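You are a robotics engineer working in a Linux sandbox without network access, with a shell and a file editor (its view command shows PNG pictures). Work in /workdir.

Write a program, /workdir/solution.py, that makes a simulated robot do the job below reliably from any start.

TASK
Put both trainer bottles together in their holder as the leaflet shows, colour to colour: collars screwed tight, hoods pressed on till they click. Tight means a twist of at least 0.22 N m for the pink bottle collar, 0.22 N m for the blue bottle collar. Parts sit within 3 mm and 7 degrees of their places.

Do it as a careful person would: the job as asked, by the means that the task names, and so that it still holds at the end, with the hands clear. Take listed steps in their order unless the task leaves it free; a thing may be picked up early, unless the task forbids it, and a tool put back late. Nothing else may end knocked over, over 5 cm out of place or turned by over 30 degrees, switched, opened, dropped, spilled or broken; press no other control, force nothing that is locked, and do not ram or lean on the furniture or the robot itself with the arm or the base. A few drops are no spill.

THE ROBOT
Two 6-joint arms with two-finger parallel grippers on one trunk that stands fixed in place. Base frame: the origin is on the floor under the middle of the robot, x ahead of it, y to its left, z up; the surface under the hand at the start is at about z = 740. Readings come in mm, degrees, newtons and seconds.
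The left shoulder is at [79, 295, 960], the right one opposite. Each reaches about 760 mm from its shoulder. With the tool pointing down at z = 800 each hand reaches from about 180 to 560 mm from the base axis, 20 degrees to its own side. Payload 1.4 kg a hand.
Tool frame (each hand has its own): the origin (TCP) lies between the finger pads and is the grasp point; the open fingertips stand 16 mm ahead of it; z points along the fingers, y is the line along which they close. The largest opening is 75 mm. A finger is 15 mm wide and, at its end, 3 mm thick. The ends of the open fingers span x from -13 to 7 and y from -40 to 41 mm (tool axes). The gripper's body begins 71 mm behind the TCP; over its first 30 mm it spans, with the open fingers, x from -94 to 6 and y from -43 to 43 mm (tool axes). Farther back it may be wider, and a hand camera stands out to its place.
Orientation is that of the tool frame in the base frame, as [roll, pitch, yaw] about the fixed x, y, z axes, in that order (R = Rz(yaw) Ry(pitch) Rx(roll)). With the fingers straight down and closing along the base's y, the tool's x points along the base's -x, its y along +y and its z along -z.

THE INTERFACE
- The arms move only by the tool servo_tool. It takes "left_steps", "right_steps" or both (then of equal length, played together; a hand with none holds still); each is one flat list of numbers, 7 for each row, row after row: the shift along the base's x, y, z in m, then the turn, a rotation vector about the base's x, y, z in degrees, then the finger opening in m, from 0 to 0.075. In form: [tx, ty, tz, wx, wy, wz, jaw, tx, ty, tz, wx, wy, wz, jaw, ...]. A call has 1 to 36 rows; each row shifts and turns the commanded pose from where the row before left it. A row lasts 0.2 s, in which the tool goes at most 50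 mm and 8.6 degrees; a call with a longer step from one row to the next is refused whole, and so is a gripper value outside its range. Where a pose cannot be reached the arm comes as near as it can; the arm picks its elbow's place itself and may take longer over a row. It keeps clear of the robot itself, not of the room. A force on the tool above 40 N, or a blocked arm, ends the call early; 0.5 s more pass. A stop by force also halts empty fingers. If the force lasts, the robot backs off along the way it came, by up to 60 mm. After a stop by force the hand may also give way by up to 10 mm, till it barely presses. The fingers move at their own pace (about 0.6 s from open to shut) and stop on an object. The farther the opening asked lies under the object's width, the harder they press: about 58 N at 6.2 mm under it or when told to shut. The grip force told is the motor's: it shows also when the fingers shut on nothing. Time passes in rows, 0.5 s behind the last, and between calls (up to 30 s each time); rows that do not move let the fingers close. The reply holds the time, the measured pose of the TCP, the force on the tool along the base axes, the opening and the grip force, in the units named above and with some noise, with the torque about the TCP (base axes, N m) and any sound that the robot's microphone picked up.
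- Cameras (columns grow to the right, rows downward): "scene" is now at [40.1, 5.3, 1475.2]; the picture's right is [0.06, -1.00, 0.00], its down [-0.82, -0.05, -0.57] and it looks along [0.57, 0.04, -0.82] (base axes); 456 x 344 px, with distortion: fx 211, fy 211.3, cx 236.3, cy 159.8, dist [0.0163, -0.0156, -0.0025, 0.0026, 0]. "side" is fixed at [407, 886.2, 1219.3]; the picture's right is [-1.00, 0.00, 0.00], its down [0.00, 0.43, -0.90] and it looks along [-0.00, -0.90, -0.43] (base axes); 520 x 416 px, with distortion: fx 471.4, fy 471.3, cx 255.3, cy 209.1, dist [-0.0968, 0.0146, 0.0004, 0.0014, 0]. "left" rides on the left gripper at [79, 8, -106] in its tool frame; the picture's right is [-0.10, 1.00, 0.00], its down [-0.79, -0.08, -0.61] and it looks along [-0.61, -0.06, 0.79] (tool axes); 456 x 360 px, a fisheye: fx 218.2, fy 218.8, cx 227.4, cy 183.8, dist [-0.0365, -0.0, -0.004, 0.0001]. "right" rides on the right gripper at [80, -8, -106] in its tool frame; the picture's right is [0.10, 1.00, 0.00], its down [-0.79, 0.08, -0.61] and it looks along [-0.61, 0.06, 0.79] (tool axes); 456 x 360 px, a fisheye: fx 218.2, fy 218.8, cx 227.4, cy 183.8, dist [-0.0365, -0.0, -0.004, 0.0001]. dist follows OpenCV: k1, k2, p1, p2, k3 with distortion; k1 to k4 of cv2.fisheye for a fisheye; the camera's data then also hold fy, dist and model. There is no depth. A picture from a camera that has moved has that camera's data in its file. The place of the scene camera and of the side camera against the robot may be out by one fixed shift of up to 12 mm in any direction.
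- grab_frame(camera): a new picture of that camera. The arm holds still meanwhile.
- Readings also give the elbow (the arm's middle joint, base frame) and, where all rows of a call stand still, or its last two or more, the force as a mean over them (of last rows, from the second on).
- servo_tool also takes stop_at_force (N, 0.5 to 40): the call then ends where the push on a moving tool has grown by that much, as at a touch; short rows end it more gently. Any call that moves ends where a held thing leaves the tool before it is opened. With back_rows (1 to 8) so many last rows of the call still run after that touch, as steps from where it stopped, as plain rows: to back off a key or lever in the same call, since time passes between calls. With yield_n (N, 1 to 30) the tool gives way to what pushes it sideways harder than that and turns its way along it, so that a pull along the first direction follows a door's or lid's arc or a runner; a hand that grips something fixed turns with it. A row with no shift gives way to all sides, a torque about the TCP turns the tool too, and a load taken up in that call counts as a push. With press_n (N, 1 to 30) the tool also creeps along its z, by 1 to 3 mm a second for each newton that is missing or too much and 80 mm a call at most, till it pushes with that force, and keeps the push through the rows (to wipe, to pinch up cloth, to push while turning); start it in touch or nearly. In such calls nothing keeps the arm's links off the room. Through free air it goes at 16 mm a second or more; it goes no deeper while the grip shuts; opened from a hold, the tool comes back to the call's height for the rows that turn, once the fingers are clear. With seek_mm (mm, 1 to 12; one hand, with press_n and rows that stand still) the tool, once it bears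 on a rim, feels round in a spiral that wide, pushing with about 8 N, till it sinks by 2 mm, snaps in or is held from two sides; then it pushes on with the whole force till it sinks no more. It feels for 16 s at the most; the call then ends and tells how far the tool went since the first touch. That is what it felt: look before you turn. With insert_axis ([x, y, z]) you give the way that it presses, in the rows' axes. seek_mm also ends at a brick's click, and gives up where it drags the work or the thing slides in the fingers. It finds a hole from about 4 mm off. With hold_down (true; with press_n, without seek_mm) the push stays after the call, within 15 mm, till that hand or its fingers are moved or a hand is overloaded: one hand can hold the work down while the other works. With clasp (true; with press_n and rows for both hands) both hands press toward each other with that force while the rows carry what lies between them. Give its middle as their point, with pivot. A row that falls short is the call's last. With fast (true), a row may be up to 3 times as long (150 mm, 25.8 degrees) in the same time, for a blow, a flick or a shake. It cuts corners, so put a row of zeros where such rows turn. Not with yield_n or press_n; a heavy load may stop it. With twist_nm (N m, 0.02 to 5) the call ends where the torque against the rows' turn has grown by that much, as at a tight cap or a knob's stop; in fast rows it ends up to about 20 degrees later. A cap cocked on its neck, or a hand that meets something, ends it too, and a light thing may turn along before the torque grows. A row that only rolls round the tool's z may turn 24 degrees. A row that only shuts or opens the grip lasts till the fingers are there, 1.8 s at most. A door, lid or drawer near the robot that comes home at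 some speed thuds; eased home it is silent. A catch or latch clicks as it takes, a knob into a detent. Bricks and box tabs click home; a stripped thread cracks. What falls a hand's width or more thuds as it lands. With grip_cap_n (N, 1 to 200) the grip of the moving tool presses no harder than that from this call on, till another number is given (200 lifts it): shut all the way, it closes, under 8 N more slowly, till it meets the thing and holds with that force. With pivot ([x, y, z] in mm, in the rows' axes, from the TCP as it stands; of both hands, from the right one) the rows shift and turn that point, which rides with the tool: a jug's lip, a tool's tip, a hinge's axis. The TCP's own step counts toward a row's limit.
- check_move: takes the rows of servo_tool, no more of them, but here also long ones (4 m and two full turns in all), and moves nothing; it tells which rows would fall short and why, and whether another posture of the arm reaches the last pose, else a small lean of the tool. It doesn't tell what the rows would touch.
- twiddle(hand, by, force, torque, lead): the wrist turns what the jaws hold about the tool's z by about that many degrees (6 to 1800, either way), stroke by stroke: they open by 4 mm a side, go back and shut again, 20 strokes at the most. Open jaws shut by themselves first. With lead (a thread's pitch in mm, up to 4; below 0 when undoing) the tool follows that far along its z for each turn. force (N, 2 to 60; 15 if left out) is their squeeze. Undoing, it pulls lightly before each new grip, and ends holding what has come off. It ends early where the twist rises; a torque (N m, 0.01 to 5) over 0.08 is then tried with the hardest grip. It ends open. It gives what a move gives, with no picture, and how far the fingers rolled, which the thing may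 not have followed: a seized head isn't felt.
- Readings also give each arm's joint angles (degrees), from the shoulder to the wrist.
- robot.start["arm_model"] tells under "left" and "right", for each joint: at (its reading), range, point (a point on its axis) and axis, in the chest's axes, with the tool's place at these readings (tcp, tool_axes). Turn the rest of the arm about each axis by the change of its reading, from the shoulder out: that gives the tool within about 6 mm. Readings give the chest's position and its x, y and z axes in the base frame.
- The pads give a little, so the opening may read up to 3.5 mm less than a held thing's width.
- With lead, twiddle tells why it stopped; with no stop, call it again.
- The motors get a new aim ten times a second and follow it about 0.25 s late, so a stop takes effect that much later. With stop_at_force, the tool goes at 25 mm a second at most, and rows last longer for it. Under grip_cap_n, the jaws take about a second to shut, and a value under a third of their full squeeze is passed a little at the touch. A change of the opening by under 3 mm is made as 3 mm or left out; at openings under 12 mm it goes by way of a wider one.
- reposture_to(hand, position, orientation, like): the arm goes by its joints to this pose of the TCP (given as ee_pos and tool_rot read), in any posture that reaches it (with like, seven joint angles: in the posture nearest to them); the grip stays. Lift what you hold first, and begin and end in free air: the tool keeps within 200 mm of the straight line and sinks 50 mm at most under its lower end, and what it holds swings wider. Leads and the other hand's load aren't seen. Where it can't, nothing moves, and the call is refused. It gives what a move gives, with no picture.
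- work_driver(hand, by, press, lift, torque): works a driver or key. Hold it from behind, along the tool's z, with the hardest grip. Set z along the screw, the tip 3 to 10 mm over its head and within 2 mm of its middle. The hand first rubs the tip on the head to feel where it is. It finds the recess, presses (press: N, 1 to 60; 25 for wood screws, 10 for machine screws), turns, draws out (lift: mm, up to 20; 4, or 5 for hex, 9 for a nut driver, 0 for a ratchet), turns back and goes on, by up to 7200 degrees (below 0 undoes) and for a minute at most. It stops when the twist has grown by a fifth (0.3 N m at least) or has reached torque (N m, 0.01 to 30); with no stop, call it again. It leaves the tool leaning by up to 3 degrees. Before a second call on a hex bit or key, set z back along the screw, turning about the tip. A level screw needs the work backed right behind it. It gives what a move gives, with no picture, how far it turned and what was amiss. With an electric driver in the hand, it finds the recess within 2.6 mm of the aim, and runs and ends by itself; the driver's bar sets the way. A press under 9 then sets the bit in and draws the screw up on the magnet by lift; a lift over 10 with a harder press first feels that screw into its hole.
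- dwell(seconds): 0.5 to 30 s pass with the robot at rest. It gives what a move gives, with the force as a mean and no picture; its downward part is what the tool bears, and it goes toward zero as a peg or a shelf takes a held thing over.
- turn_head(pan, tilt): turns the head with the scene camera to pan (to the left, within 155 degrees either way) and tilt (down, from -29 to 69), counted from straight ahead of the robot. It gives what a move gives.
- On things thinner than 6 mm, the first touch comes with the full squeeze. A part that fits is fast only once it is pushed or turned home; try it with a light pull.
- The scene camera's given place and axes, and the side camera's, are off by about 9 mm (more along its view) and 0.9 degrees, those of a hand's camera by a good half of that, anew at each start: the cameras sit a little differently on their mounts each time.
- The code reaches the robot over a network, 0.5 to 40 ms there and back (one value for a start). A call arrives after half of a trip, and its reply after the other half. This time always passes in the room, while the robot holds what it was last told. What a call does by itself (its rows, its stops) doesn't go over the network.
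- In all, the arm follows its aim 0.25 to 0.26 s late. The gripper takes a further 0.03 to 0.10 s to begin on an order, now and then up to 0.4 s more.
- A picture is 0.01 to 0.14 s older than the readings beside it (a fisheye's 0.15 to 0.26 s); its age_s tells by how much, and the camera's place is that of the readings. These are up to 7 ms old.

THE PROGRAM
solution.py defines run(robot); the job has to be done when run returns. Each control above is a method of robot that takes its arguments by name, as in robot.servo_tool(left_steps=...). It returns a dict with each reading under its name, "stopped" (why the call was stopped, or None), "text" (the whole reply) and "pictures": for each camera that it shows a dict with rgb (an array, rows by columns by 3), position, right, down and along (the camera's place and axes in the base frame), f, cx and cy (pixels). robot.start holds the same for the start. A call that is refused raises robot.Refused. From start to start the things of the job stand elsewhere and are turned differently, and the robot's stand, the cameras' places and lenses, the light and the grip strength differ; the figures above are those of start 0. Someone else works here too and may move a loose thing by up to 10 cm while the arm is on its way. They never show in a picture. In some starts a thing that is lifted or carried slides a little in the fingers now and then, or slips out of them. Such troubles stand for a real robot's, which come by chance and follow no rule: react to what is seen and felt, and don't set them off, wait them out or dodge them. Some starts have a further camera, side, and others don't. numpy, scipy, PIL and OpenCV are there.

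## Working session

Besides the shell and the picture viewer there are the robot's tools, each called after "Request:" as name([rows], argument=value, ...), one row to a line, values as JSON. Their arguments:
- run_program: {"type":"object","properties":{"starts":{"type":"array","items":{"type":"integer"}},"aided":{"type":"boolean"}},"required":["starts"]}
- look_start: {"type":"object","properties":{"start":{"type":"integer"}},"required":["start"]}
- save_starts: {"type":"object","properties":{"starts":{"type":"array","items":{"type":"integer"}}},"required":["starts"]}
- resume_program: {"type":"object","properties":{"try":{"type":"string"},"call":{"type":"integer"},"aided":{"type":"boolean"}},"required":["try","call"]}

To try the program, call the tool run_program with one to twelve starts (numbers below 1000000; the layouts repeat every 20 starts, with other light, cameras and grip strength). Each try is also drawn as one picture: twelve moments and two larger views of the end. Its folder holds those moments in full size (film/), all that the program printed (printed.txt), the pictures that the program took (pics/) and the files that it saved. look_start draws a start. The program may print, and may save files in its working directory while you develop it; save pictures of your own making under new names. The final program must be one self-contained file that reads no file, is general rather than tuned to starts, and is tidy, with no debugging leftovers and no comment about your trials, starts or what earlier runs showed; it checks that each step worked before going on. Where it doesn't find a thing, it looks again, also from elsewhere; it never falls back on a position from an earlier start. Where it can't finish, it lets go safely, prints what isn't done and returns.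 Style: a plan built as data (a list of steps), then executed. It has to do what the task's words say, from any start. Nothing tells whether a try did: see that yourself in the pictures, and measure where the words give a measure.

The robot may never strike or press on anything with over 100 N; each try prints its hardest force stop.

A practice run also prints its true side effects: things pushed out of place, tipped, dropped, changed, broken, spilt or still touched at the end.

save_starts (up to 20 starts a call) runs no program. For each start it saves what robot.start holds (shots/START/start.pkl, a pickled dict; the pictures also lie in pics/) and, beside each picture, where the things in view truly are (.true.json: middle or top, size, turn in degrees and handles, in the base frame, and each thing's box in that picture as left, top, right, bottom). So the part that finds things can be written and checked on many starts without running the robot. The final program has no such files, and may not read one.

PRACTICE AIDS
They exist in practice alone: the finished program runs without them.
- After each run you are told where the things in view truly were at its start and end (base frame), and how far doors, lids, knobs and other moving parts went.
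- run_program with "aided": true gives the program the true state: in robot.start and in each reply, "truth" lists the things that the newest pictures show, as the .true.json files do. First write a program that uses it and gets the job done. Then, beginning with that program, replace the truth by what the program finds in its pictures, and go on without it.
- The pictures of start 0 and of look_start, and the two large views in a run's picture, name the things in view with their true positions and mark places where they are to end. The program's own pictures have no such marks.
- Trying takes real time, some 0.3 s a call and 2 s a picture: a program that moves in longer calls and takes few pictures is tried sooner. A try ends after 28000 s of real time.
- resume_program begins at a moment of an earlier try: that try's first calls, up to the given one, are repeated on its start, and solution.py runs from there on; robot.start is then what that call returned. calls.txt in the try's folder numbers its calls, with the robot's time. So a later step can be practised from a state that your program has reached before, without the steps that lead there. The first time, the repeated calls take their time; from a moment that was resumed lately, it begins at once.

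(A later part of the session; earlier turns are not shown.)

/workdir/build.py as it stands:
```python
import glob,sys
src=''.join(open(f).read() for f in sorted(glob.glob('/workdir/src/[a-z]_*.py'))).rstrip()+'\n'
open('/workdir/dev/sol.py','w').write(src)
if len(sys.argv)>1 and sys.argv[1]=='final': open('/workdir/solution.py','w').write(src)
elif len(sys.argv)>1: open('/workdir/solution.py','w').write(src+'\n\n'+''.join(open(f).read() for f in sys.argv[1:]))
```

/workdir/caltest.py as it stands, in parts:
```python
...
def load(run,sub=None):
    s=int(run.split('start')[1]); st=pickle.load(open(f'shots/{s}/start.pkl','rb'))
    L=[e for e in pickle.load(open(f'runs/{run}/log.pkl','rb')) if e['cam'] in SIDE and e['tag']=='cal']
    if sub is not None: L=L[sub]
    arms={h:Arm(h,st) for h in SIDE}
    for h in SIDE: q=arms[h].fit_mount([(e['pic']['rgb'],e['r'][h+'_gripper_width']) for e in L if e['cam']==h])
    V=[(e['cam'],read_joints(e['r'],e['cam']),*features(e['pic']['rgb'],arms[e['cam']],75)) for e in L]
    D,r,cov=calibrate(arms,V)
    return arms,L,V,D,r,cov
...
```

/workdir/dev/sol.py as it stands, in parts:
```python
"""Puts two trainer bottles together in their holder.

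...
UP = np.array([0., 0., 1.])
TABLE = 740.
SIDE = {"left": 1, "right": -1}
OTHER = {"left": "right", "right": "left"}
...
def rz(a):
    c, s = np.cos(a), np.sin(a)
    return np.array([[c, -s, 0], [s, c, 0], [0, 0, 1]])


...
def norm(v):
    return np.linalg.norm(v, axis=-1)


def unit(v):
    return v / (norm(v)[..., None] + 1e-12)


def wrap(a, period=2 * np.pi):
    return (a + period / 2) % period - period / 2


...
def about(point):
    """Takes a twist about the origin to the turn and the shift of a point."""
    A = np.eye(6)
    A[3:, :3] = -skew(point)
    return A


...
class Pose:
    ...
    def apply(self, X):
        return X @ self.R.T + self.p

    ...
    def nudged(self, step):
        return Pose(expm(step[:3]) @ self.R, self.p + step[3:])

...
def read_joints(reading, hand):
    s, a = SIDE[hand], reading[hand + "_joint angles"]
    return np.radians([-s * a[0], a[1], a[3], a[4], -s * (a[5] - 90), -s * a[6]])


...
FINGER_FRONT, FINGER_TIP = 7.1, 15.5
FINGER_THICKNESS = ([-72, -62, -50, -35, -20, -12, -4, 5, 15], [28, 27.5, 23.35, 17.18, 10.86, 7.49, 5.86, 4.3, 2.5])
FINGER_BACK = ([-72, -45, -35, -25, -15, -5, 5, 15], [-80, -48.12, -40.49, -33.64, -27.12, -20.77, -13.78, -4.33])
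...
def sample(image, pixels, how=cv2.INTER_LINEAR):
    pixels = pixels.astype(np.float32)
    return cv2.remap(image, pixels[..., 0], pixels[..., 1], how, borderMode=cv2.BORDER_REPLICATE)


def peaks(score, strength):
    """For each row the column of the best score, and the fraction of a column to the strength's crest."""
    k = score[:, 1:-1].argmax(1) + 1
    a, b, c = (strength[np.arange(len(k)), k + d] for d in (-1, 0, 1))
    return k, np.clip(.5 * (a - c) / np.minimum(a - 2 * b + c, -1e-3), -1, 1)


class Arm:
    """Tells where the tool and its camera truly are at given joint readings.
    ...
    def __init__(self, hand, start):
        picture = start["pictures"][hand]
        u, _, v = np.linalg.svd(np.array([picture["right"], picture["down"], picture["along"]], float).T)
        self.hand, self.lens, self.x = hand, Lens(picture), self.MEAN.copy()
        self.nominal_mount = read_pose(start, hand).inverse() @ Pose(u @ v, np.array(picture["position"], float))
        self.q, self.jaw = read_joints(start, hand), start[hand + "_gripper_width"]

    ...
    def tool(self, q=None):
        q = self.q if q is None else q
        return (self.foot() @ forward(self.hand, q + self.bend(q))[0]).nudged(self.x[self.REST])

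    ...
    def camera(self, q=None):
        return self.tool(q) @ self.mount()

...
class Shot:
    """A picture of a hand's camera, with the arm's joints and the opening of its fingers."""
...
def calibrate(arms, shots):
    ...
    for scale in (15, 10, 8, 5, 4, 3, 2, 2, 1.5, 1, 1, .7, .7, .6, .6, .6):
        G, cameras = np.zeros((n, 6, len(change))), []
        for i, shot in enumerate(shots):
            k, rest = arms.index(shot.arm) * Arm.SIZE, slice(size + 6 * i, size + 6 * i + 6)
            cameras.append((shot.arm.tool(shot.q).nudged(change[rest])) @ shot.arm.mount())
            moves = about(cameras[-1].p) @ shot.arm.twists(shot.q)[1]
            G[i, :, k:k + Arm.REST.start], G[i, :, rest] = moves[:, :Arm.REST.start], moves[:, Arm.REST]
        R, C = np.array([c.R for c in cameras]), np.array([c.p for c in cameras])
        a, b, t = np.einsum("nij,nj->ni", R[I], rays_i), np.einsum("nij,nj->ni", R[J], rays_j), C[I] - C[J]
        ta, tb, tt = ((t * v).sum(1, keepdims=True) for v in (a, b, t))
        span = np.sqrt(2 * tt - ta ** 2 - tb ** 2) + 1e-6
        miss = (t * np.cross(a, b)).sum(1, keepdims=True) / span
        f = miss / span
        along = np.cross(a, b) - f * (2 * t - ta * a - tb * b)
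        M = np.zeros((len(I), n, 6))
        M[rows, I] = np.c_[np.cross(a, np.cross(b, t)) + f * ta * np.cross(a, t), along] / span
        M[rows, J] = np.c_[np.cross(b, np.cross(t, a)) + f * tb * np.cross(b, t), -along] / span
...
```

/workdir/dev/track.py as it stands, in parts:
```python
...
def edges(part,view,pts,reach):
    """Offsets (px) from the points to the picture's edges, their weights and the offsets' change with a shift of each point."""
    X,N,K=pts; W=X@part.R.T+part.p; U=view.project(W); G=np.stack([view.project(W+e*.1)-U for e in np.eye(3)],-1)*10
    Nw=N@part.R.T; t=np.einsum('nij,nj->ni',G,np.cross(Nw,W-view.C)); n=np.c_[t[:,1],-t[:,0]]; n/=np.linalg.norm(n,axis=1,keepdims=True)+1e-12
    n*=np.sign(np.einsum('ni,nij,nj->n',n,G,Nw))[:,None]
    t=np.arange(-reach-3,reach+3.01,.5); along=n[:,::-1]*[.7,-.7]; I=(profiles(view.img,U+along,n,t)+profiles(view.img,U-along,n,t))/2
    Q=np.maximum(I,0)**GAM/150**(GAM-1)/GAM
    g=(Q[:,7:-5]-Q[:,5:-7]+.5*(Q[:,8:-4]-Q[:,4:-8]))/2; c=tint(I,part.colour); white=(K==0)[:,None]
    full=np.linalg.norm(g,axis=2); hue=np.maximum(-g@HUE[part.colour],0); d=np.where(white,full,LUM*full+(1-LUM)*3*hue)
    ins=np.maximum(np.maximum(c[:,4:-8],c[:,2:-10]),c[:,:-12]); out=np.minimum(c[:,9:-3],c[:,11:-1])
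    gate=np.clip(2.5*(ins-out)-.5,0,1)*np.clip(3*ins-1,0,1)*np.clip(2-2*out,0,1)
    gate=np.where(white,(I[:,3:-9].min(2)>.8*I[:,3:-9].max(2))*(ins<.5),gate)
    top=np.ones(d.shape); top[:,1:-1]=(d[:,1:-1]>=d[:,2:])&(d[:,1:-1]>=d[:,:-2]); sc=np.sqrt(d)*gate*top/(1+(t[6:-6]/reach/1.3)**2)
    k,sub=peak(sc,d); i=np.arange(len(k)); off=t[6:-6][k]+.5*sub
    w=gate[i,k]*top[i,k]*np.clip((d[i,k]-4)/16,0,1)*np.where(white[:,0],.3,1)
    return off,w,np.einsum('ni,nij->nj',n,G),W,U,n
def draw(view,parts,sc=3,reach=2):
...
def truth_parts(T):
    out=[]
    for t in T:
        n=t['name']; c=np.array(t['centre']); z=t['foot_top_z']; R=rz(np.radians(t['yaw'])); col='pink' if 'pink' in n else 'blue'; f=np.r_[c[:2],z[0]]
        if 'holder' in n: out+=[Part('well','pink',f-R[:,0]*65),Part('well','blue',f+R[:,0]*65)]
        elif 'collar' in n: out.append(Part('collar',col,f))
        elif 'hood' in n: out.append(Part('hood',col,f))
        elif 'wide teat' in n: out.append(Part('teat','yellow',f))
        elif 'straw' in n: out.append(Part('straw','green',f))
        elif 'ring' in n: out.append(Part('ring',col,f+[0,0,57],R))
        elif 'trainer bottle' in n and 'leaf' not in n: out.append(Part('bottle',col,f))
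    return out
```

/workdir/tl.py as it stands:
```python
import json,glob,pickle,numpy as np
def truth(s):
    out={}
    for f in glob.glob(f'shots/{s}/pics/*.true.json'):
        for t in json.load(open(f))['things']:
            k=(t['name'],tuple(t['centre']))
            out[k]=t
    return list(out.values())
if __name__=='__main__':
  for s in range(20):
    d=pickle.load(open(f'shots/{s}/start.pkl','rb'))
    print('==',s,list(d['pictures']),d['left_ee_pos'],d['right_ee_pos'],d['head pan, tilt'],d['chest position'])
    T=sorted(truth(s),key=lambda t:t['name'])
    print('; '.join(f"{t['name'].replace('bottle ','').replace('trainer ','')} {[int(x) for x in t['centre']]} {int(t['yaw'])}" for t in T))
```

View /workdir/v/a.png

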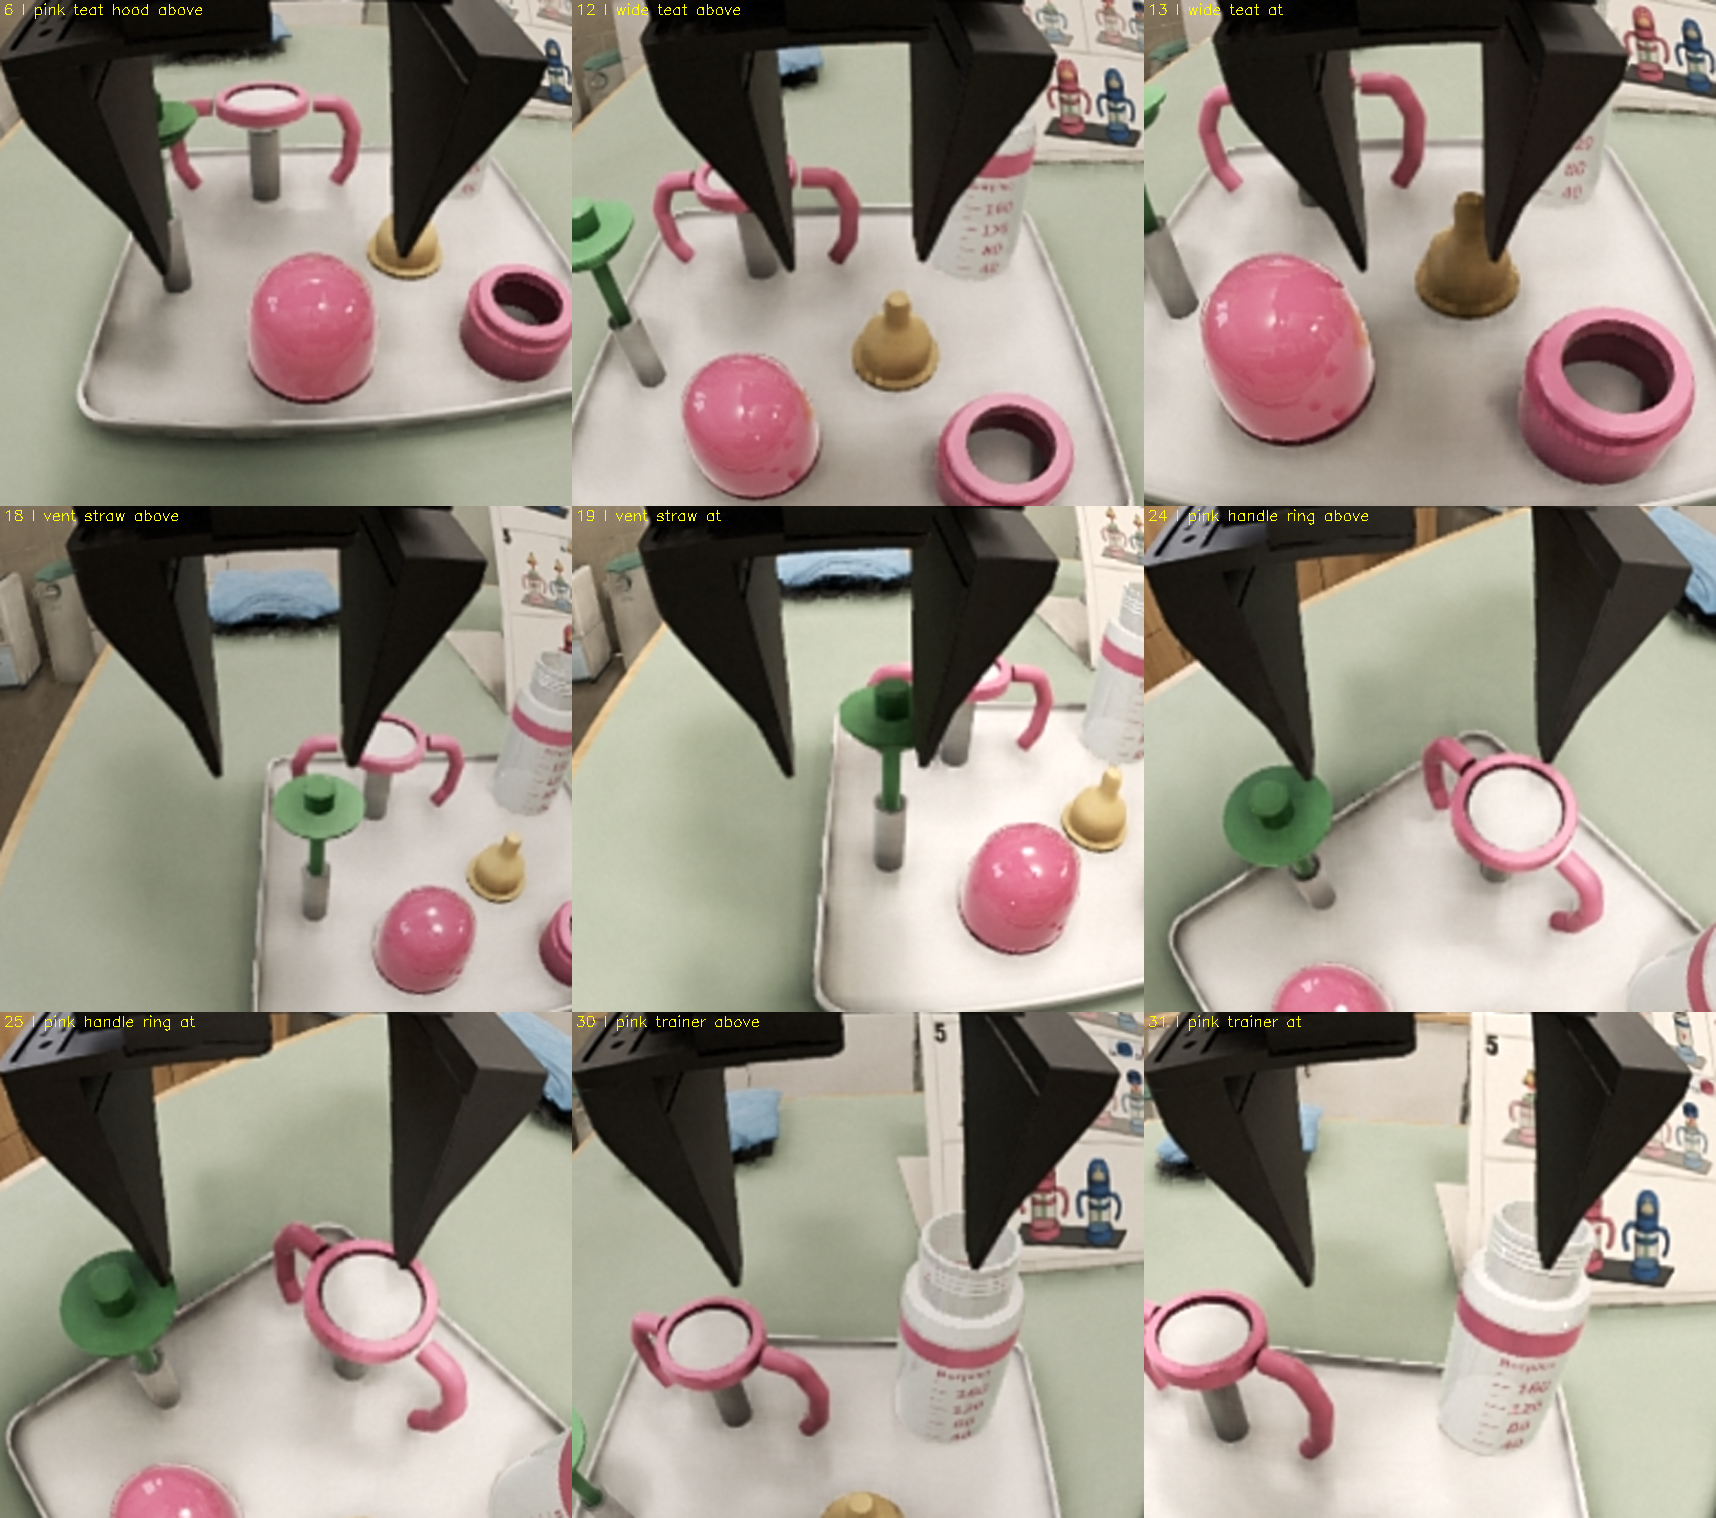

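```bash
cd /workdir/src
cat > c_shapes.py <<'E'
# ---------------------------------------------------------------- the parts and their outlines

HIDDEN, WHITE, PAINTED, BORDER = -1, 0, 1, 2
HUE = dict(pink=[.7, -.7, 0], blue=[-.7, 0, .7], green=[-.55, .8, -.25], yellow=[.55, .25, -.8])


class Shape:
    """A turned part: its section as corners (r, z, paint of the next side), and its handles if it has any."""
    CELLS = 4
    HANDLE_RADIUS = 4.9
    step = .9

    def __init__(self, section, handle=None):
        self.corners = np.array([c[:2] for c in section], float)
        self.paint = np.array([c[2] if len(c) > 2 else PAINTED for c in section])
        self.sides = np.roll(self.corners, -1, 0) - self.corners
        self.normals = unit(self.sides[:, ::-1] * [1, -1])
        self.handle = None if handle is None else np.array(handle, float)
        extent = self.corners if handle is None else np.r_[self.corners, self.handle + [5, -5]]
        self.low, self.top, self.width = extent[:, 1].min(), extent[:, 1].max(), extent[:, 0].max()
        self.radius = self.corners[:, 0].max()
        self.middle = UP * (self.low + self.top) / 2
        self.bound = np.hypot(self.width, (self.top - self.low) / 2) + 1
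        painted = self.corners[(self.paint == PAINTED) | (np.roll(self.paint, 1) == PAINTED)]
        self.mark = UP * np.average(painted[:, 1], weights=painted[:, 0])
        self.grid = np.zeros((int((self.top - self.low + 4) * self.CELLS), int((self.width + 2) * self.CELLS)), np.uint8)
        cv2.fillPoly(self.grid, [self.cell(self.corners)], 2 if (self.paint == WHITE).any() else 1)
        if handle is not None:
            line = cv2.polylines(np.ones_like(self.grid), [self.cell(self.handle)], False, 0)
            self.to_handle = cv2.distanceTransform(line, cv2.DIST_L2, 5) / self.CELLS

    def cell(self, rz_points):
        return np.round((rz_points - [0, self.low - 2]) * self.CELLS).astype(np.int32)

    def solid(self, X):
        """0 outside the part, 1 inside a painted part, 2 inside a white one."""
        row = np.clip(((X[..., 2] - self.low + 2) * self.CELLS + .5).astype(int), 0, len(self.grid) - 1)

        def column(r):
            return np.minimum((r * self.CELLS + .5).astype(int), self.grid.shape[1] - 1)

        inside = self.grid[row, column(np.hypot(X[..., 0], X[..., 1]))]
        if self.handle is None:
            return inside
        return inside | (np.hypot(self.to_handle[row, column(abs(X[..., 0]))], X[..., 1]) < self.HANDLE_RADIUS)

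    def outline(self, eye, step):
        """Edge points as seen from the eye, the normals away from their paint, and their kinds."""
        points, normals, kinds = [], [], []
        away, facing = np.hypot(eye[0], eye[1]) + 1e-9, np.arctan2(eye[1], eye[0])

        def round_axis(r, z, angle):
            return np.c_[r * np.cos(angle + facing), r * np.sin(angle + facing), z + 0 * angle]

        def spread(start, side, spacing):
            count = max(1, int(norm(side) / spacing + .5))
            return start + side * ((np.arange(count) + .5) / count)[:, None]

        def add(X, N, kind):
            points.append(X)
            normals.append(N)
            kinds.extend([kind] * len(X))

        for i, (r, z) in enumerate(self.corners):
            n0, n1, paint0, paint1 = self.normals[i - 1], self.normals[i], self.paint[i - 1], self.paint[i]
            if r > 1 and HIDDEN not in (paint0, paint1):
                angle = np.linspace(0, 2 * np.pi, int(2 * np.pi * r / step) + 3, endpoint=False)
                front0, front1 = (n[0] * (away * np.cos(angle) - r) + n[1] * (eye[2] - z) for n in (n0, n1))
                if paint0 != paint1:
                    keep, kind = (front0 > 0) & (front1 > 0), BORDER
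                    out = self.sides[i] if paint0 else -self.sides[i - 1]
                else:
                    keep, kind, out = (front0 * front1 < 0) & (n0[0] * n1[1] > n0[1] * n1[0]), paint0, n0 + n1
                X = round_axis(r, z, angle[keep])
                N = np.cross(np.cross(UP, X), X - eye)
                add(X, N * np.sign((N * round_axis(*out, angle[keep])).sum(1, keepdims=True)), kind)
            if abs(n1[0]) > .05 and paint1 != HIDDEN and max(r, r + self.sides[i, 0]) > 1:
                c = (r - n1[1] * (eye[2] - z) / n1[0]) / away
                for angle in (np.arccos(c), -np.arccos(c)) if abs(c) < 1 else ():
                    along = spread(self.corners[i], self.sides[i], step)
                    angles = np.full(len(along), angle)
                    add(round_axis(*along.T, angles), round_axis(*n1, angles), paint1)
        for a, b in zip(self.handle, self.handle[1:]) if self.handle is not None else ():
            along = spread(a, b - a, 1.5 * step)
            for flip in (1, -1):
                X = np.c_[flip * along[:, 0], 0 * along[:, 0], along[:, 1]]
                N = unit(np.cross([flip * (b - a)[0], 0, (b - a)[1]], X - eye))
                add(np.r_[X + N * self.HANDLE_RADIUS, X - N * self.HANDLE_RADIUS], np.r_[N, -N], PAINTED)
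        return np.concatenate(points), unit(np.concatenate(normals)), np.array(kinds)


SHAPES = dict(
    well=Shape([(27.8, 6), (32.4, 6), (32.4, 28), (27.8, 28)]),
    bottle=Shape([(0, 0, WHITE), (25.5, 0, WHITE), (26.5, 2, WHITE), (26.9, 66.4), (26.9, 78.6, WHITE),
                  (26.5, 88.3, WHITE), (20.2, 94.5, WHITE), (20.2, 112, WHITE), (17.5, 112, WHITE),
                  (17.5, 90, HIDDEN), (0, 90, HIDDEN)]),
    ring=Shape([(20.5, 0), (26, 0), (26, 6), (20.5, 6)],
               handle=[(29, 2), (41.5, 1), (46, -3), (52, -16), (50, -37), (41, -54)]),
    straw=Shape([(0, 0, HIDDEN), (3.7, 0, HIDDEN), (3.7, 44, HIDDEN), (3.7, 46), (3.7, 85.6), (20.3, 85.6),
                 (20.3, 88), (7.3, 88), (7.3, 98), (0, 98, HIDDEN)]),
    teat=Shape([(0, 0), (20, 0), (20, 2.7), (16.5, 2.7), (16.5, 10), (14.5, 17), (9.8, 22), (5.6, 28),
                (5.6, 39), (0, 39)]),
    collar=Shape([(21.3, 0), (25.5, 0), (25.5, 18.5), (23.2, 18.5), (23.2, 24.8), (16.3, 24.8), (16.3, 20),
                  (21.3, 20)]),
    hood=Shape([(0, 0), (25.8, 0), (25.8, 18), (24.3, 28), (21.8, 35), (16, 40.5), (8, 43), (0, 44)]),
)


class Gripper:
    """A gripper as something that hides edges."""
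    middle, bound, step = np.array([-25., 0., -35.]), 110., 1.5

    def __init__(self, jaw):
        self.jaw = jaw

    def solid(self, X):
        x, y, z = X[..., 0], abs(X[..., 1]) - self.jaw / 2, X[..., 2]
        finger = (z < FINGER_TIP + 1.5) & (y > 0) & (y < np.interp(z, *FINGER_THICKNESS) + 1.5)
        palm = (z < -56) & (abs(X[..., 1]) < 70)
        return 3 * ((finger | palm) & (x < FINGER_FRONT + 1.5) & (x > np.interp(z, *FINGER_BACK) - 1.5))


class Part:
    """A part of the job. Its place is in the base frame, or in the tool frame of the arm that holds it."""

    def __init__(self, kind, colour, place=None):
        self.kind, self.colour, self.place, self.shape = kind, colour, place, SHAPES[kind]
        self.paint = dict(straw="green", teat="yellow").get(kind, colour)
        self.arm = None
        self.fitted = False

    def __str__(self):
        return f"{self.colour} {self.kind}"

    @property
    def pose(self):
        return self.arm.tool() @ self.place if self.arm else self.place


def tint(pixels, paint):
    """How strongly pixels have a paint's colour: under 0.5 not, over 1 surely."""
    r, g, b = pixels[..., 0], pixels[..., 1], pixels[..., 2]
    total = r + g + b + 45
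    if paint == "pink":
        return np.minimum((r - g - .6 * np.maximum(g - b, 0)) / total / .075, 2 - 10 * (g - b) / total)
    if paint == "blue":
        return (b - r) / total / .07
    if paint == "green":
        return (g - np.maximum(r, b)) / total / .055
    return np.minimum((np.minimum(r, g) - b) / total / .075, (r - g) / total / .02 + .5)


def first_hit(shape, pose, eye, rays):
    """How far the rays run till they meet the shape, and what they meet there."""
    start, rays = pose.local(eye), rays @ pose.R
    closest = rays @ (shape.middle - start)
    near = norm(start + rays * closest[:, None] - shape.middle) < shape.bound
    distance, what = np.full(len(rays), np.inf), np.zeros(len(rays), int)
    if near.any():
        t = (closest[near, None] + np.arange(-shape.bound, shape.bound, shape.step)).astype(np.float32)
        met = shape.solid(start.astype(np.float32) + rays[near, None].astype(np.float32) * t[..., None]) * (t > 0)
        first = np.arange(len(t)), (met > 0).argmax(1)
        what[near], distance[near] = met[first], np.where(met[first] > 0, t[first], np.inf)
    return distance, what


class View:
    """A shot with its camera's pose and the things that stand in its way, as (shape, pose, paint)."""

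    def __init__(self, shot, camera, blockers):
        self.image, self.lens, self.camera, self.blockers = shot.rgb.astype(np.float32), shot.arm.lens, camera, blockers
        self.tints = {}

    def project(self, X):
        return self.lens.project(self.camera.local(X))

    def painted(self, paint):
        if paint not in self.tints:
            self.tints[paint] = np.clip(2 * tint(self.image, paint) - .7, 0, 1) * self.lens.lit
        return self.tints[paint]

    def on_level(self, pixel, height):
        """Where a pixel's ray comes down to a height."""
        ray = self.camera.R @ self.lens.rays(pixel)
        return self.camera.p + ray * (height - self.camera.p[2]) / min(ray[2], -.05)

    def visible(self, part, pose, blockers):
        """The points of the part's outline that show, in its own frame, with their normals and kinds."""
        eye = self.camera.p
        distance = norm(pose.apply(part.shape.middle) - eye)
        X, N, kind = part.shape.outline(pose.local(eye), max(1.5, distance / 110))
        beside = pose.apply(X + N * max(.8, distance / 200))
        shows = sample(self.lens.lit.view(np.uint8), self.project(beside)[None], cv2.INTER_NEAREST)[0] > 0
        for shape, place, paint in [(part.shape, pose, part.paint)] + blockers:
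            k = np.nonzero(shows)[0]
            reach, what = first_hit(shape, place, eye, unit(beside[k] - eye))
            slack = 8 * (kind[k] == BORDER) * (place is pose)
            merges = (what == 1) & (paint == part.paint) & (kind[k] == PAINTED) | (what == 2) & (kind[k] == WHITE)
            shows[k[merges | (reach < norm(beside[k] - eye) - slack)]] = False
        return X[shows], N[shows], kind[shows]

    def trace(self, pose, outline):
        """The outline's pixels, their normals, and how the pixels move along these with a shift of the points."""
        X, N = pose.apply(outline[0]), outline[1] @ pose.R.T
        U = self.project(X)
        G = np.stack([self.project(X + .1 * e) - U for e in np.eye(3)], -1) * 10
        n = unit(np.einsum("nij,nj->ni", G, np.cross(N, X - self.camera.p))[:, ::-1] * [1, -1])
        n *= np.sign(np.einsum("ni,nij,nj->n", n, G, N))[:, None]
        return U, n, np.einsum("ni,nij->nj", n, G)

    def edges(self, paint, U, n, kind, reach):
        """Pixels from the outline to the picture's edges along the normals, and how sure each one is."""
        t = np.arange(-reach - 3, reach + 3.01, .5)
        line, aside = U[:, None] + n[:, None] * t[:, None], n[:, None, ::-1] * [.7, -.7]
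        I = np.maximum(sum(sample(self.image, line + s * aside, cv2.INTER_CUBIC) for s in (1, -1)) / 2, 0)
        light = 100 * (I / 150) ** 1.5
        change = (light[:, 7:-5] - light[:, 5:-7] + .5 * (light[:, 8:-4] - light[:, 4:-8])) / 2
        white, c = (kind == WHITE)[:, None], tint(I, paint)
        strength = np.where(white, norm(change), .35 * norm(change) + 2 * np.maximum(-change @ HUE[paint], 0))
        inner, outer = np.max([c[:, 4:-8], c[:, 2:-10], c[:, :-12]], 0), np.minimum(c[:, 9:-3], c[:, 11:-1])
        sure = np.clip(2.5 * (inner - outer) - .5, 0, 1) * np.clip(3 * inner - 1, 0, 1) * np.clip(2 - 2 * outer, 0, 1)
        sure = np.where(white, .3 * (I[:, 3:-9].min(2) > .8 * I[:, 3:-9].max(2)) * (inner < .5), sure)
        sure[:, 1:-1] *= (strength[:, 1:-1] >= strength[:, 2:]) & (strength[:, 1:-1] >= strength[:, :-2])
        k, fraction = peaks(np.sqrt(strength) * sure / (1 + (t[6:-6] / reach / 1.3) ** 2), strength)
        best = np.arange(len(k)), k
        return t[6:-6][k] + .5 * fraction, sure[best] * np.clip((strength[best] - 3) / 12, 0, 1)

    def match(self, part, pose, radius, blockers):
        """Slides the part on its level to where its paint fits the picture best, within so many pixels."""
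        outline = self.visible(part, pose, blockers)
        painted = outline[2] != WHITE
        if painted.sum() < 12:
            return 0., pose
        U, n, _ = (v[painted] for v in self.trace(pose, outline))
        grid = np.arange(-radius, radius + .1, max(1., radius / 16))
        moves = np.stack(np.meshgrid(grid, grid), -1).reshape(-1, 1, 2)
        inner, outer = (sample(self.painted(part.paint), U + moves + d * n) for d in (-1.3, 2.2))
        scores = (inner * (1 - outer)).sum(1) / (len(U) + 6)
        mark = pose.apply(part.shape.mark)
        found = self.on_level(self.project(mark) + moves[scores.argmax(), 0], mark[2])
        return scores.max(), pose.moved((found - mark) * [1, 1, 0])

    def blobs(self, paint):
        """Middles and radii (pixels) of the patches that have the paint's colour."""
        _, _, boxes, middles = cv2.connectedComponentsWithStats((self.painted(paint) > .6).astype(np.uint8))
        return [(middle, max(box[2:4]) / 2) for box, middle in zip(boxes[1:], middles[1:]) if box[4] > 40]


E
cat > d_world.py <<'E'
# ---------------------------------------------------------------- what is where

KINDS = ("well", "bottle", "ring", "straw", "teat", "collar", "hood")
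COLOURS = ("pink", "blue")
TRAY = 4.
REST_HEIGHT = dict(well=0., bottle=TRAY / 2, ring=TRAY + 59.5, straw=TRAY, teat=TRAY, collar=TRAY, hood=TRAY)
WORKSPACE = np.array([[180., -580.], [760., 580.]])
SEEN = .4


def spread(tilt, yaw, across, height):
    """Standard deviations of a part's place, from degrees and mm."""
    return np.r_[np.radians([tilt, tilt, yaw]), across, across, height]


class World:
    """A Kalman filter over the arms' errors and the parts' places, fed with the outlines in the pictures."""
    MODEL_ERROR = np.r_[np.radians([1., 1., 1.]), .2, .2, .2]

    def __init__(self, start):
        self.arms = {hand: Arm(hand, start) for hand in SIDE}
        self.parts = {(colour, kind): Part(kind, colour) for colour in COLOURS for kind in KINDS}
        self.slot, size = {}, 0
        for thing in [*self.arms.values(), *self.parts.values()]:
            width = Arm.SIZE if isinstance(thing, Arm) else 6
            self.slot[thing], size = slice(size, size + width), size + width
        self.cov = np.diag(np.r_[Arm.SPREAD, Arm.SPREAD, np.ones(6 * len(self.parts))] ** 2)
        self.last_seen = {arm: arm.q for arm in self.arms.values()}
        self.stands = {}

    def known(self):
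        return [part for part in self.parts.values() if part.place is not None]

    def calibrate(self, shots):
        size = 2 * Arm.SIZE
        self.cov[:size, :size] = 2 * calibrate(list(self.arms.values()), shots)

    def put(self, part, place, deviations, arm=None):
        """Gives a part a new place, forgetting what was known of the old one."""
        own = self.slot[part]
        part.place, part.arm = place, arm
        self.cov[own, :] = self.cov[:, own] = 0
        self.cov[own, own] = np.diag(deviations ** 2)

    def loosen(self, parts, deviations):
        """Allows for the parts having moved together by about so much."""
        for a, b in itertools.product(parts, repeat=2):
            self.cov[self.slot[a], self.slot[b]] += np.diag(deviations ** 2)

    def forget_rest(self, arm, q):
        """The rest of an arm's error fades as its posture changes."""
        keep = .97 * np.exp(-np.degrees(norm(q - self.last_seen[arm])) / 25)
        own = slice(self.slot[arm].start + Arm.REST.start, self.slot[arm].stop)
        self.last_seen[arm] = q
        arm.x[Arm.REST] *= keep
        self.cov[own, :] *= keep
        self.cov[:, own] *= keep
        self.cov[own, own] += (1 - keep ** 2) * np.diag(Arm.SPREAD[Arm.REST] ** 2)

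    def view(self, shot):
        grippers = [(Gripper(shot.jaw), shot.arm.tool(shot.q), None)]
        if shot.q is shot.arm.q:
            other = self.arms[OTHER[shot.arm.hand]]
            grippers.append((Gripper(other.jaw), other.tool(), None))
        return View(shot, shot.arm.camera(shot.q), grippers)

    def blockers(self, view, part):
        return view.blockers + [(p.shape, p.pose, p.paint) for p in self.known() if p is not part]

    def relative(self, part, pose, shot, camera_twists):
        """How the part turns and shifts against the camera with each number of the state."""
        J, A = np.zeros((6, len(self.cov))), about(pose.p)
        J[:, self.slot[shot.arm]] -= A @ camera_twists
        J[:, self.slot[part]] = np.eye(6)
        if part.arm:
            J[:, self.slot[part.arm]] += A @ part.arm.twists()[0]
            J[:, self.slot[part]] = np.kron(np.eye(2), part.arm.tool().R)
        return J

    def advance(self, step):
        for arm in self.arms.values():
            arm.x += step[self.slot[arm]]
        for part in self.known():
            part.place = part.place.nudged(step[self.slot[part]])

    def observe(self, shot, parts=None):
        """Corrects arms and parts by a picture; tells for each part in view what share of its outline is there."""
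        for arm in self.arms.values():
            self.forget_rest(arm, shot.q if arm is shot.arm else arm.q)
        view, twists, outlines, reaches, support = self.view(shot), shot.arm.twists(shot.q)[1], {}, {}, {}
        for part in self.known() if parts is None else parts:
            pose = part.pose
            distance = norm(pose.p - view.camera.p)
            if distance < 480:
                J = self.relative(part, pose, shot, twists)[3:]
                doubt = np.sqrt(np.trace(J @ self.cov @ J.T)) * view.lens.f[0] / distance
                reaches[part] = np.clip(2 * doubt, 3, 12)
        prior, moved = np.linalg.inv(self.cov), np.zeros(len(self.cov))
        H = prior
        for turn, share in enumerate((1, .7, .45, .3, .2, 0, 0)):
            view.camera, H, g = shot.arm.camera(shot.q), prior.copy(), -prior @ moved
            for part, first_reach in reaches.items():
                pose = part.pose
                if turn == 0 or turn == 3 and first_reach > 4:
                    outlines[part] = view.visible(part, pose, self.blockers(view, part))
                X, _, kind = outlines[part]
                if (kind != WHITE).sum() < 15:
                    continue
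                reach = max(2, round(first_reach * share))
                U, n, G = view.trace(pose, outlines[part])
                off, sure = view.edges(part.paint, U, n, kind, reach)
                support[part] = np.mean((np.minimum(1.5 * sure, 1) * (abs(off) < .6 * reach))[kind != WHITE])
                sigma = .3 * reach
                w = sure / (1 + (off / sigma) ** 2) / sigma ** 2 / 2 * np.clip((support[part] - .25) / .2, 0, 1)
                local, pull = self.information(np.c_[np.cross(X @ pose.R.T, G), G, kind != WHITE], w, off)
                J = self.relative(part, pose, shot, twists)
                H += J.T @ local @ J
                g += J.T @ pull
            step = np.linalg.solve(H, g)
            self.advance(step)
            moved += step
        self.cov = np.linalg.inv(H)
        self.cov = (self.cov + self.cov.T) / 2
        return support

    def information(self, J, w, off):
        """Normal equations of a part's pose, allowing for an outline drawn too wide and for the model's error."""
        H, g = (J.T * w) @ J, J.T @ (w * off)
        widening = H[:6, 6] / (H[6, 6] + 1 / .3 ** 2)
        H, g = H[:6, :6] - np.outer(widening, H[6, :6]), g[:6] - widening * g[6]
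        keep = np.eye(6) - H @ np.linalg.inv(H + np.diag(self.MODEL_ERROR ** -2.))
        return keep @ H, keep @ g

    def candidates(self, view, part, poses):
        """Scores and places where the part, in one of the poses, fits a patch of its colour."""
        found = []
        for (middle, radius), pose in itertools.product(view.blobs(part.paint), poses):
            mark = pose.apply(part.shape.mark)
            spot = view.on_level(middle, mark[2])
            distance = norm(spot - view.camera.p)
            size = radius * distance / view.lens.f[0]
            if (spot[:2] < WORKSPACE[0]).any() or (spot[:2] > WORKSPACE[1]).any() or distance > 480 or not 10 < size < 110:
                continue
            score, pose = view.match(part, pose.moved(spot - mark), radius, [])
            if score > .2:
                found.append(view.match(part, pose, 3, view.blockers))
        return [entry for entry in found if entry[0] > .25]

    def agreement(self, views, part, pose):
        """How well a place for the part fits all views that show it, and that place refined."""
        fits = []
        for view in views:
            distance = norm(pose.p - view.camera.p)
            score, found = view.match(part, pose, 2200 / distance, view.blockers) if distance < 480 else (0, pose)
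            if score > 0:
                fits.append((score, found.p))
        scores = np.array([score for score, _ in fits] + [0.])
        if len(fits) == 0:
            return 0., pose
        best = np.sort(scores)[::-1][:max(2, len(scores) * 2 // 3)].mean()
        return best, Pose(pose.R, np.average([p for _, p in fits], 0, scores[:-1] ** 3))

    def find(self, shots, parts):
        """Looks for the parts standing as they are laid out; gives those that it finds their places."""
        views, options = [self.view(shot) for shot in shots], []
        for part in parts:
            part.place = None
        for part in {(p.kind, p.paint): p for p in parts}.values():
            yaws = np.radians(np.arange(0, 180, 30) if part.kind == "ring" else [0])
            poses = [Pose(rz(yaw), UP * (TABLE + REST_HEIGHT[part.kind])) for yaw in yaws]
            tried = []
            for _, pose in sorted((c for view in views for c in self.candidates(view, part, poses)), key=lambda c: -c[0]):
                if len(tried) < 5 and all(norm(pose.p - p) > 20 for p in tried):
                    tried.append(pose.p)
                    options.append((*self.agreement(views, part, self.best_yaw(views, part, pose)), part))
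        for score, pose, like in sorted(options, key=lambda option: -option[0]):
            wanted = [p for p in parts if p.place is None and (p.kind, p.paint) == (like.kind, like.paint)]
            free = all(norm((p.pose.p - pose.p)[:2]) > 34 for p in self.known())
            if wanted and free and score > SEEN:
                self.put(wanted[0], pose, spread(.3, 8, 8, 2 if like.kind == "bottle" else .5))
        return options

    def best_yaw(self, views, part, pose):
        if part.kind != "ring":
            return pose
        nearest = sorted(views, key=lambda view: norm(view.camera.p - pose.p))[:3]
        turned = [Pose(rz(np.radians(d)) @ pose.R, pose.p) for d in (-20, -10, 0, 10, 20)]
        return max(turned, key=lambda option: self.agreement(nearest, part, option)[0])


E
cd ..; python3 build.py
cat > dev/tools.py <<'E'
import sys,pickle,time; sys.path.insert(0,'/workdir/dev')
from sol import *
np.set_printoptions(precision=1,suppress=True,linewidth=190)
def truth_poses(T):
    """{(colour,kind):[poses]} from a truth list"""
    out={}
    for t in T:
        n=t['name']; c=np.array(t['centre'],float); z=t['foot_top_z']; R=rz(np.radians(t['yaw'])); col='pink' if 'pink' in n else 'blue'; f=np.r_[c[:2],z[0]]
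        def add(col,k,p): out.setdefault((col,k),[]).append(Pose(R,p))
        if 'holder' in n: add('pink','well',f-R[:,0]*65); add('blue','well',f+R[:,0]*65)
        elif 'collar' in n: add(col,'collar',c-UP*12.5)
        elif 'hood' in n: add(col,'hood',c-UP*22)
        elif 'wide teat' in n: add('pink','teat',c-UP*20); add('blue','teat',c-UP*20)
        elif 'straw' in n: add('pink','straw',c-UP*49); add('blue','straw',c-UP*49)
        elif 'ring' in n: add(col,'ring',c+UP*26)
        elif 'trainer bottle' in n and 'leaf' not in n: add(col,'bottle',c-UP*56)
    return out
def errors(w,T):
    tp=truth_poses(T); out={}
    for k,p in w.parts.items():
        if p.place is not None and k in tp:
            t=min(tp[k],key=lambda t:norm(t.p-p.pose.p)); out[k]=np.r_[p.pose.p-t.p,np.degrees(wrap(p.pose.yaw-t.yaw,np.pi)) if k[1]=='ring' else p.pose.lean]
    return out
def overlay(w,shot,sc=3,view=None):
    view=view or w.view(shot); im=cv2.resize(shot.rgb[:,:,::-1],None,fx=sc,fy=sc,interpolation=cv2.INTER_CUBIC)
    for p in w.known():
        pose=p.pose; o=view.visible(p,pose,w.blockers(view,p))
        if len(o[0])<3: continue
        U,n,_=view.trace(pose,o); off,s=view.edges(p.paint,U,n,o[2],2)
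        for u,m,d,k in zip(U,n,off,s):
            a=tuple(np.round((u+.5)*sc-.5).astype(int)); cv2.circle(im,a,1,(0,0,0) if k>.1 else (0,255,255),-1)
            if k>.1 and abs(d)>.6: cv2.line(im,a,tuple(np.round((u+m*d+.5)*sc-.5).astype(int)),(0,0,255),1)
    return im[::-1,::-1]
def grid(ims,cols,path='/workdir/v/a.png'):
    H=max(i.shape[0] for i in ims);W=max(i.shape[1] for i in ims); rows=(len(ims)+cols-1)//cols; o=np.zeros((rows*H,cols*W,3),np.uint8)
    for k,i in enumerate(ims): o[k//cols*H:k//cols*H+i.shape[0],k%cols*W:k%cols*W+i.shape[1]]=i
    cv2.imwrite(path,o)
E
cat > t_find.py <<'E'
import sys; sys.path.insert(0,'dev')
from tools import *
import tl
for run in sys.argv[1:]:
  s=int(run.split('start')[1]); st=pickle.load(open(f'shots/{s}/start.pkl','rb')); T=tl.truth(s)
  L=[e for e in pickle.load(open(f'runs/{run}/log.pkl','rb')) if e['cam'] in SIDE and e['tag']=='cal']
  for idx in ([0,3,8,10,12,19],[1,2,7,11,16,17]):
    w=World(st); shots=[]
    for h in SIDE:
        Lh=[e for e in L if e['cam']==h]; shots+=[Shot(w.arms[h],Lh[i]['pic']['rgb'],read_joints(Lh[i]['r'],h),Lh[i]['r'][h+'_gripper_width']) for i in idx]
    t=time.time(); w.calibrate(shots); t1=time.time()
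    opts=w.find(shots,list(w.parts.values())); t2=time.time()
    print(run,'cal',round(t1-t,1),'find',round(t2-t1,1))
    tp=truth_poses(T)
    print(' '.join(f"{p.paint[0]}{p.kind}:{sc:.2f}{'*' if min(norm((t.p-po.p)[:2]) for t in tp[p.colour,p.kind])<25 else ''}" for sc,po,p in sorted(opts,key=lambda o:-o[0])))
    e0=errors(w,T)
    for sh in shots: sup=w.observe(sh); print('   ',' '.join(f'{p.colour[0]}{p.kind[:3]} {v:.2f}' for p,v in sup.items()))
    print('obs',round(time.time()-t2,1)); e1=errors(w,T)
    for k in e0: print(k,e0[k],e1[k])
E
OMP_NUM_THREADS=1 python3 t_find.py 004_start1
```

```text
004_start1 cal 1.1 find 10.5
pcollar:0.87* phood:0.84* pwell:0.84* bwell:0.83* yteat:0.80* pring:0.76* bcollar:0.76* phood:0.74 gstraw:0.73* pbottle:0.72* yteat:0.68* gstraw:0.68* bcollar:0.58 pcollar:0.56 phood:0.56 bcollar:0.55 bhood:0.55* pbottle:0.54 pcollar:0.54 bhood:0.54 bcollar:0.52 pwell:0.52* phood:0.49 bbottle:0.49 bring:0.48* bcollar:0.48 gstraw:0.46* bbottle:0.44* bbottle:0.43 yteat:0.43* pwell:0.42 pcollar:0.40* bhood:0.40 bwell:0.38 bbottle:0.38 pcollar:0.36 bhood:0.36 phood:0.36 yteat:0.36 pbottle:0.35 yteat:0.35 bhood:0.35 bwell:0.34 bbottle:0.32* bwell:0.31 pwell:0.31 bwell:0.30 pring:0.30 pwell:0.29 pbottle:0.28 pbottle:0.28 pring:0.24 bring:0.23 bring:0.19 bring:0.19 pring:0.18 pring:0.17 bring:0.17
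    pwel 0.87 pbot 0.55 prin 0.98 pstr 0.95 ptea 1.00 pcol 0.98 phoo 0.81
    pwel 0.93 pbot 0.86 prin 0.89 pstr 0.93 ptea 0.98 pcol 0.95 bwel 0.89
    pbot 0.75 prin 0.83 pstr 0.94 ptea 0.94 pcol 0.89 phoo 0.88
    pwel 0.92 pbot 0.83 prin 0.89 ptea 0.97 pcol 0.93 phoo 0.93 bwel 0.94 bcol 1.00
    bwel 0.96 bbot 0.31 bstr 0.89 btea 0.97 bcol 0.95 bhoo 1.00
    pwel 0.95 pbot 0.88 prin 0.91 pstr 0.99 ptea 0.97 pcol 0.96 phoo 0.84
    bbot 0.71 bstr 0.67 btea 0.97 bcol 0.95 bhoo 0.52
    bwel 0.87 bbot 0.28 bstr 0.46 btea 0.93 bcol 0.90 bhoo 0.66
    bbot 0.19 bstr 0.98 btea 0.84 bhoo 0.49
    pwel 0.73 bwel 0.94 bbot 0.26 btea 0.84 bcol 0.91 bhoo 0.72
    pwel 0.65 pbot 0.53 prin 0.63 ptea 0.90 pcol 0.92 phoo 1.00 bwel 0.93
    bbot 0.34 btea 1.00
obs 1.0
('pink', 'well') [-5.5 -6.2 -0.   0. ] [-7.  -7.2  0.3  0.1]
('pink', 'bottle') [ -7.9 -10.4  -2.    0. ] [-2.3 -8.8 -2.2  0.1]
('pink', 'ring') [-11.  -13.1   0.5   2. ] [-4.9 -8.7  0.  -0.2]
('pink', 'straw') [ -5.2 -14.5  -0.    0. ] [-4.1 -7.7 -0.3  0.1]
('pink', 'teat') [ -5.  -10.4  -0.    0. ] [-5.3 -7.   0.2  0.2]
('pink', 'collar') [-1.8 -8.2  0.5  0. ] [-5.3 -6.2  1.1  0.1]
('pink', 'hood') [ -0.3 -14.7  -0.    0. ] [-4.5 -7.4 -0.1  0.1]
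('blue', 'well') [-10.5  -8.5   0.    0. ] [-7.8 -7.8  0.2  0.1]
('blue', 'bottle') [ -40.6 -139.8   -2.     0. ] [ -36.5 -141.3   -2.9    0. ]
('blue', 'straw') [-11.7  10.    0.    0. ] [-13.4  -6.9  -0.6   0.1]
('blue', 'teat') [-11.1  -8.9   0.    0. ] [-11.5  -8.4  -0.    0.1]
('blue', 'collar') [-8.6 -6.6  0.5  0. ] [-10.2  -7.6   0.8   0.1]
('blue', 'hood') [-11.1  -2.    0.    0. ] [-13.1  -7.3  -0.    0.1]
004_start1 cal 1.1 find 12.5
pcollar:0.76* yteat:0.72* bwell:0.72* pwell:0.71* bcollar:0.69* bcollar:0.68 phood:0.65 bhood:0.65* phood:0.63* pcollar:0.62 yteat:0.61* bbottle:0.60* pbottle:0.58 bhood:0.57 bring:0.56* bring:0.55* bhood:0.51 bbottle:0.51 bwell:0.50 pbottle:0.50* phood:0.50 pring:0.50* phood:0.50 pcollar:0.49 pcollar:0.49 pwell:0.48 bcollar:0.46 gstraw:0.46* bcollar:0.44 gstraw:0.43* pbottle:0.42 phood:0.41 bcollar:0.40 bwell:0.38 pcollar:0.37 bwell:0.37* pwell:0.37 bhood:0.37 bbottle:0.36 gstraw:0.36 yteat:0.36 pwell:0.33 gstraw:0.33 bring:0.32 bbottle:0.31 yteat:0.30 pbottle:0.29 bwell:0.28 bhood:0.28 pbottle:0.24 bbottle:0.23 pwell:0.22 pring:0.21 pring:0.20 bring:0.18 bring:0.17 pring:0.15 yteat:0.14 pring:0.13 gstraw:0.00
    pwel 0.87 pbot 0.11 prin 0.92 pstr 0.99 ptea 1.00 pcol 0.95 phoo 0.84 bwel 0.93
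    pbot 0.10 prin 0.89 pstr 1.00 ptea 0.96 phoo 0.96
    pwel 0.88 pbot 0.90 prin 0.92 pstr 0.98 ptea 0.95 pcol 0.93 phoo 0.79
    pwel 0.78 pbot 0.77 bwel 0.89 bbot 0.89 brin 0.91 btea 0.89 bcol 1.00 bhoo 1.00
    pwel 0.98 pbot 0.90 pcol 0.97 bwel 0.97 bbot 0.87 btea 0.91 bcol 0.88 bhoo 1.00
    pwel 0.89 pbot 1.00 ptea 1.00 pcol 0.98 phoo 1.00 bwel 0.97 bbot 0.91 btea 0.98 bcol 0.95
    bwel 0.94 bbot 0.79 brin 0.91 bstr 0.97 btea 0.97 bcol 0.94 bhoo 0.36
    bbot 0.82 brin 0.85 bstr 0.80 btea 0.86
    bwel 0.85 bbot 0.81 brin 0.87 bstr 0.96 btea 0.96 bcol 0.82 bhoo 0.60
    pwel 0.74 pbot 0.83 ptea 0.91 pcol 0.91 bwel 0.89 bbot 0.77
    pwel 0.87 bwel 0.95 bbot 1.00 brin 0.93 btea 0.93 bcol 0.80 bhoo 1.00
    pwel 0.93 bwel 0.94 bbot 0.76 btea 0.99 bcol 0.95 bhoo 0.50
obs 1.1
('pink', 'well') [-6.3 -1.  -0.   0. ] [-9.8 -5.8  0.6  0.1]
('pink', 'bottle') [-14.1 -23.1  -2.    0. ] [-6.9 -7.1 -0.2  0.1]
('pink', 'ring') [-13.1 -10.3   0.5   2. ] [-6.6 -7.5  0.  -0.4]
('pink', 'straw') [ -8.6 -11.3   0.    0. ] [-5.9 -6.1 -0.1  0.1]
('pink', 'teat') [-5.  -8.2  0.   0. ] [-7.3 -5.8 -0.   0.2]
('pink', 'collar') [ -3.  -14.1   0.5   0. ] [-7.5 -5.1  0.8  0. ]
('pink', 'hood') [ -3.6 -17.8   0.    0. ] [-6.7 -5.8 -0.3  0. ]
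('blue', 'well') [-13.3  -9.6   0.    0. ] [-10.9  -6.8   0.4   0.2]
('blue', 'bottle') [-19.2   0.9  -2.    0. ] [-13.6  -6.2   0.    0.2]
('blue', 'ring') [-18.7   8.5   0.5   4. ] [-15.1  -7.9  -0.   -0.6]
('blue', 'straw') [-17.3  -5.6   0.    0. ] [-16.5  -6.1  -0.3   0.1]
('blue', 'teat') [-14.7   3.3   0.    0. ] [-14.8  -7.   -0.2   0.1]
('blue', 'collar') [-8.8 -3.2  0.5  0. ] [-13.5  -6.1   1.    0.1]
('blue', 'hood') [-10.3   3.3  -0.    0. ] [-15.1  -6.1  -0.1   0. ]
```

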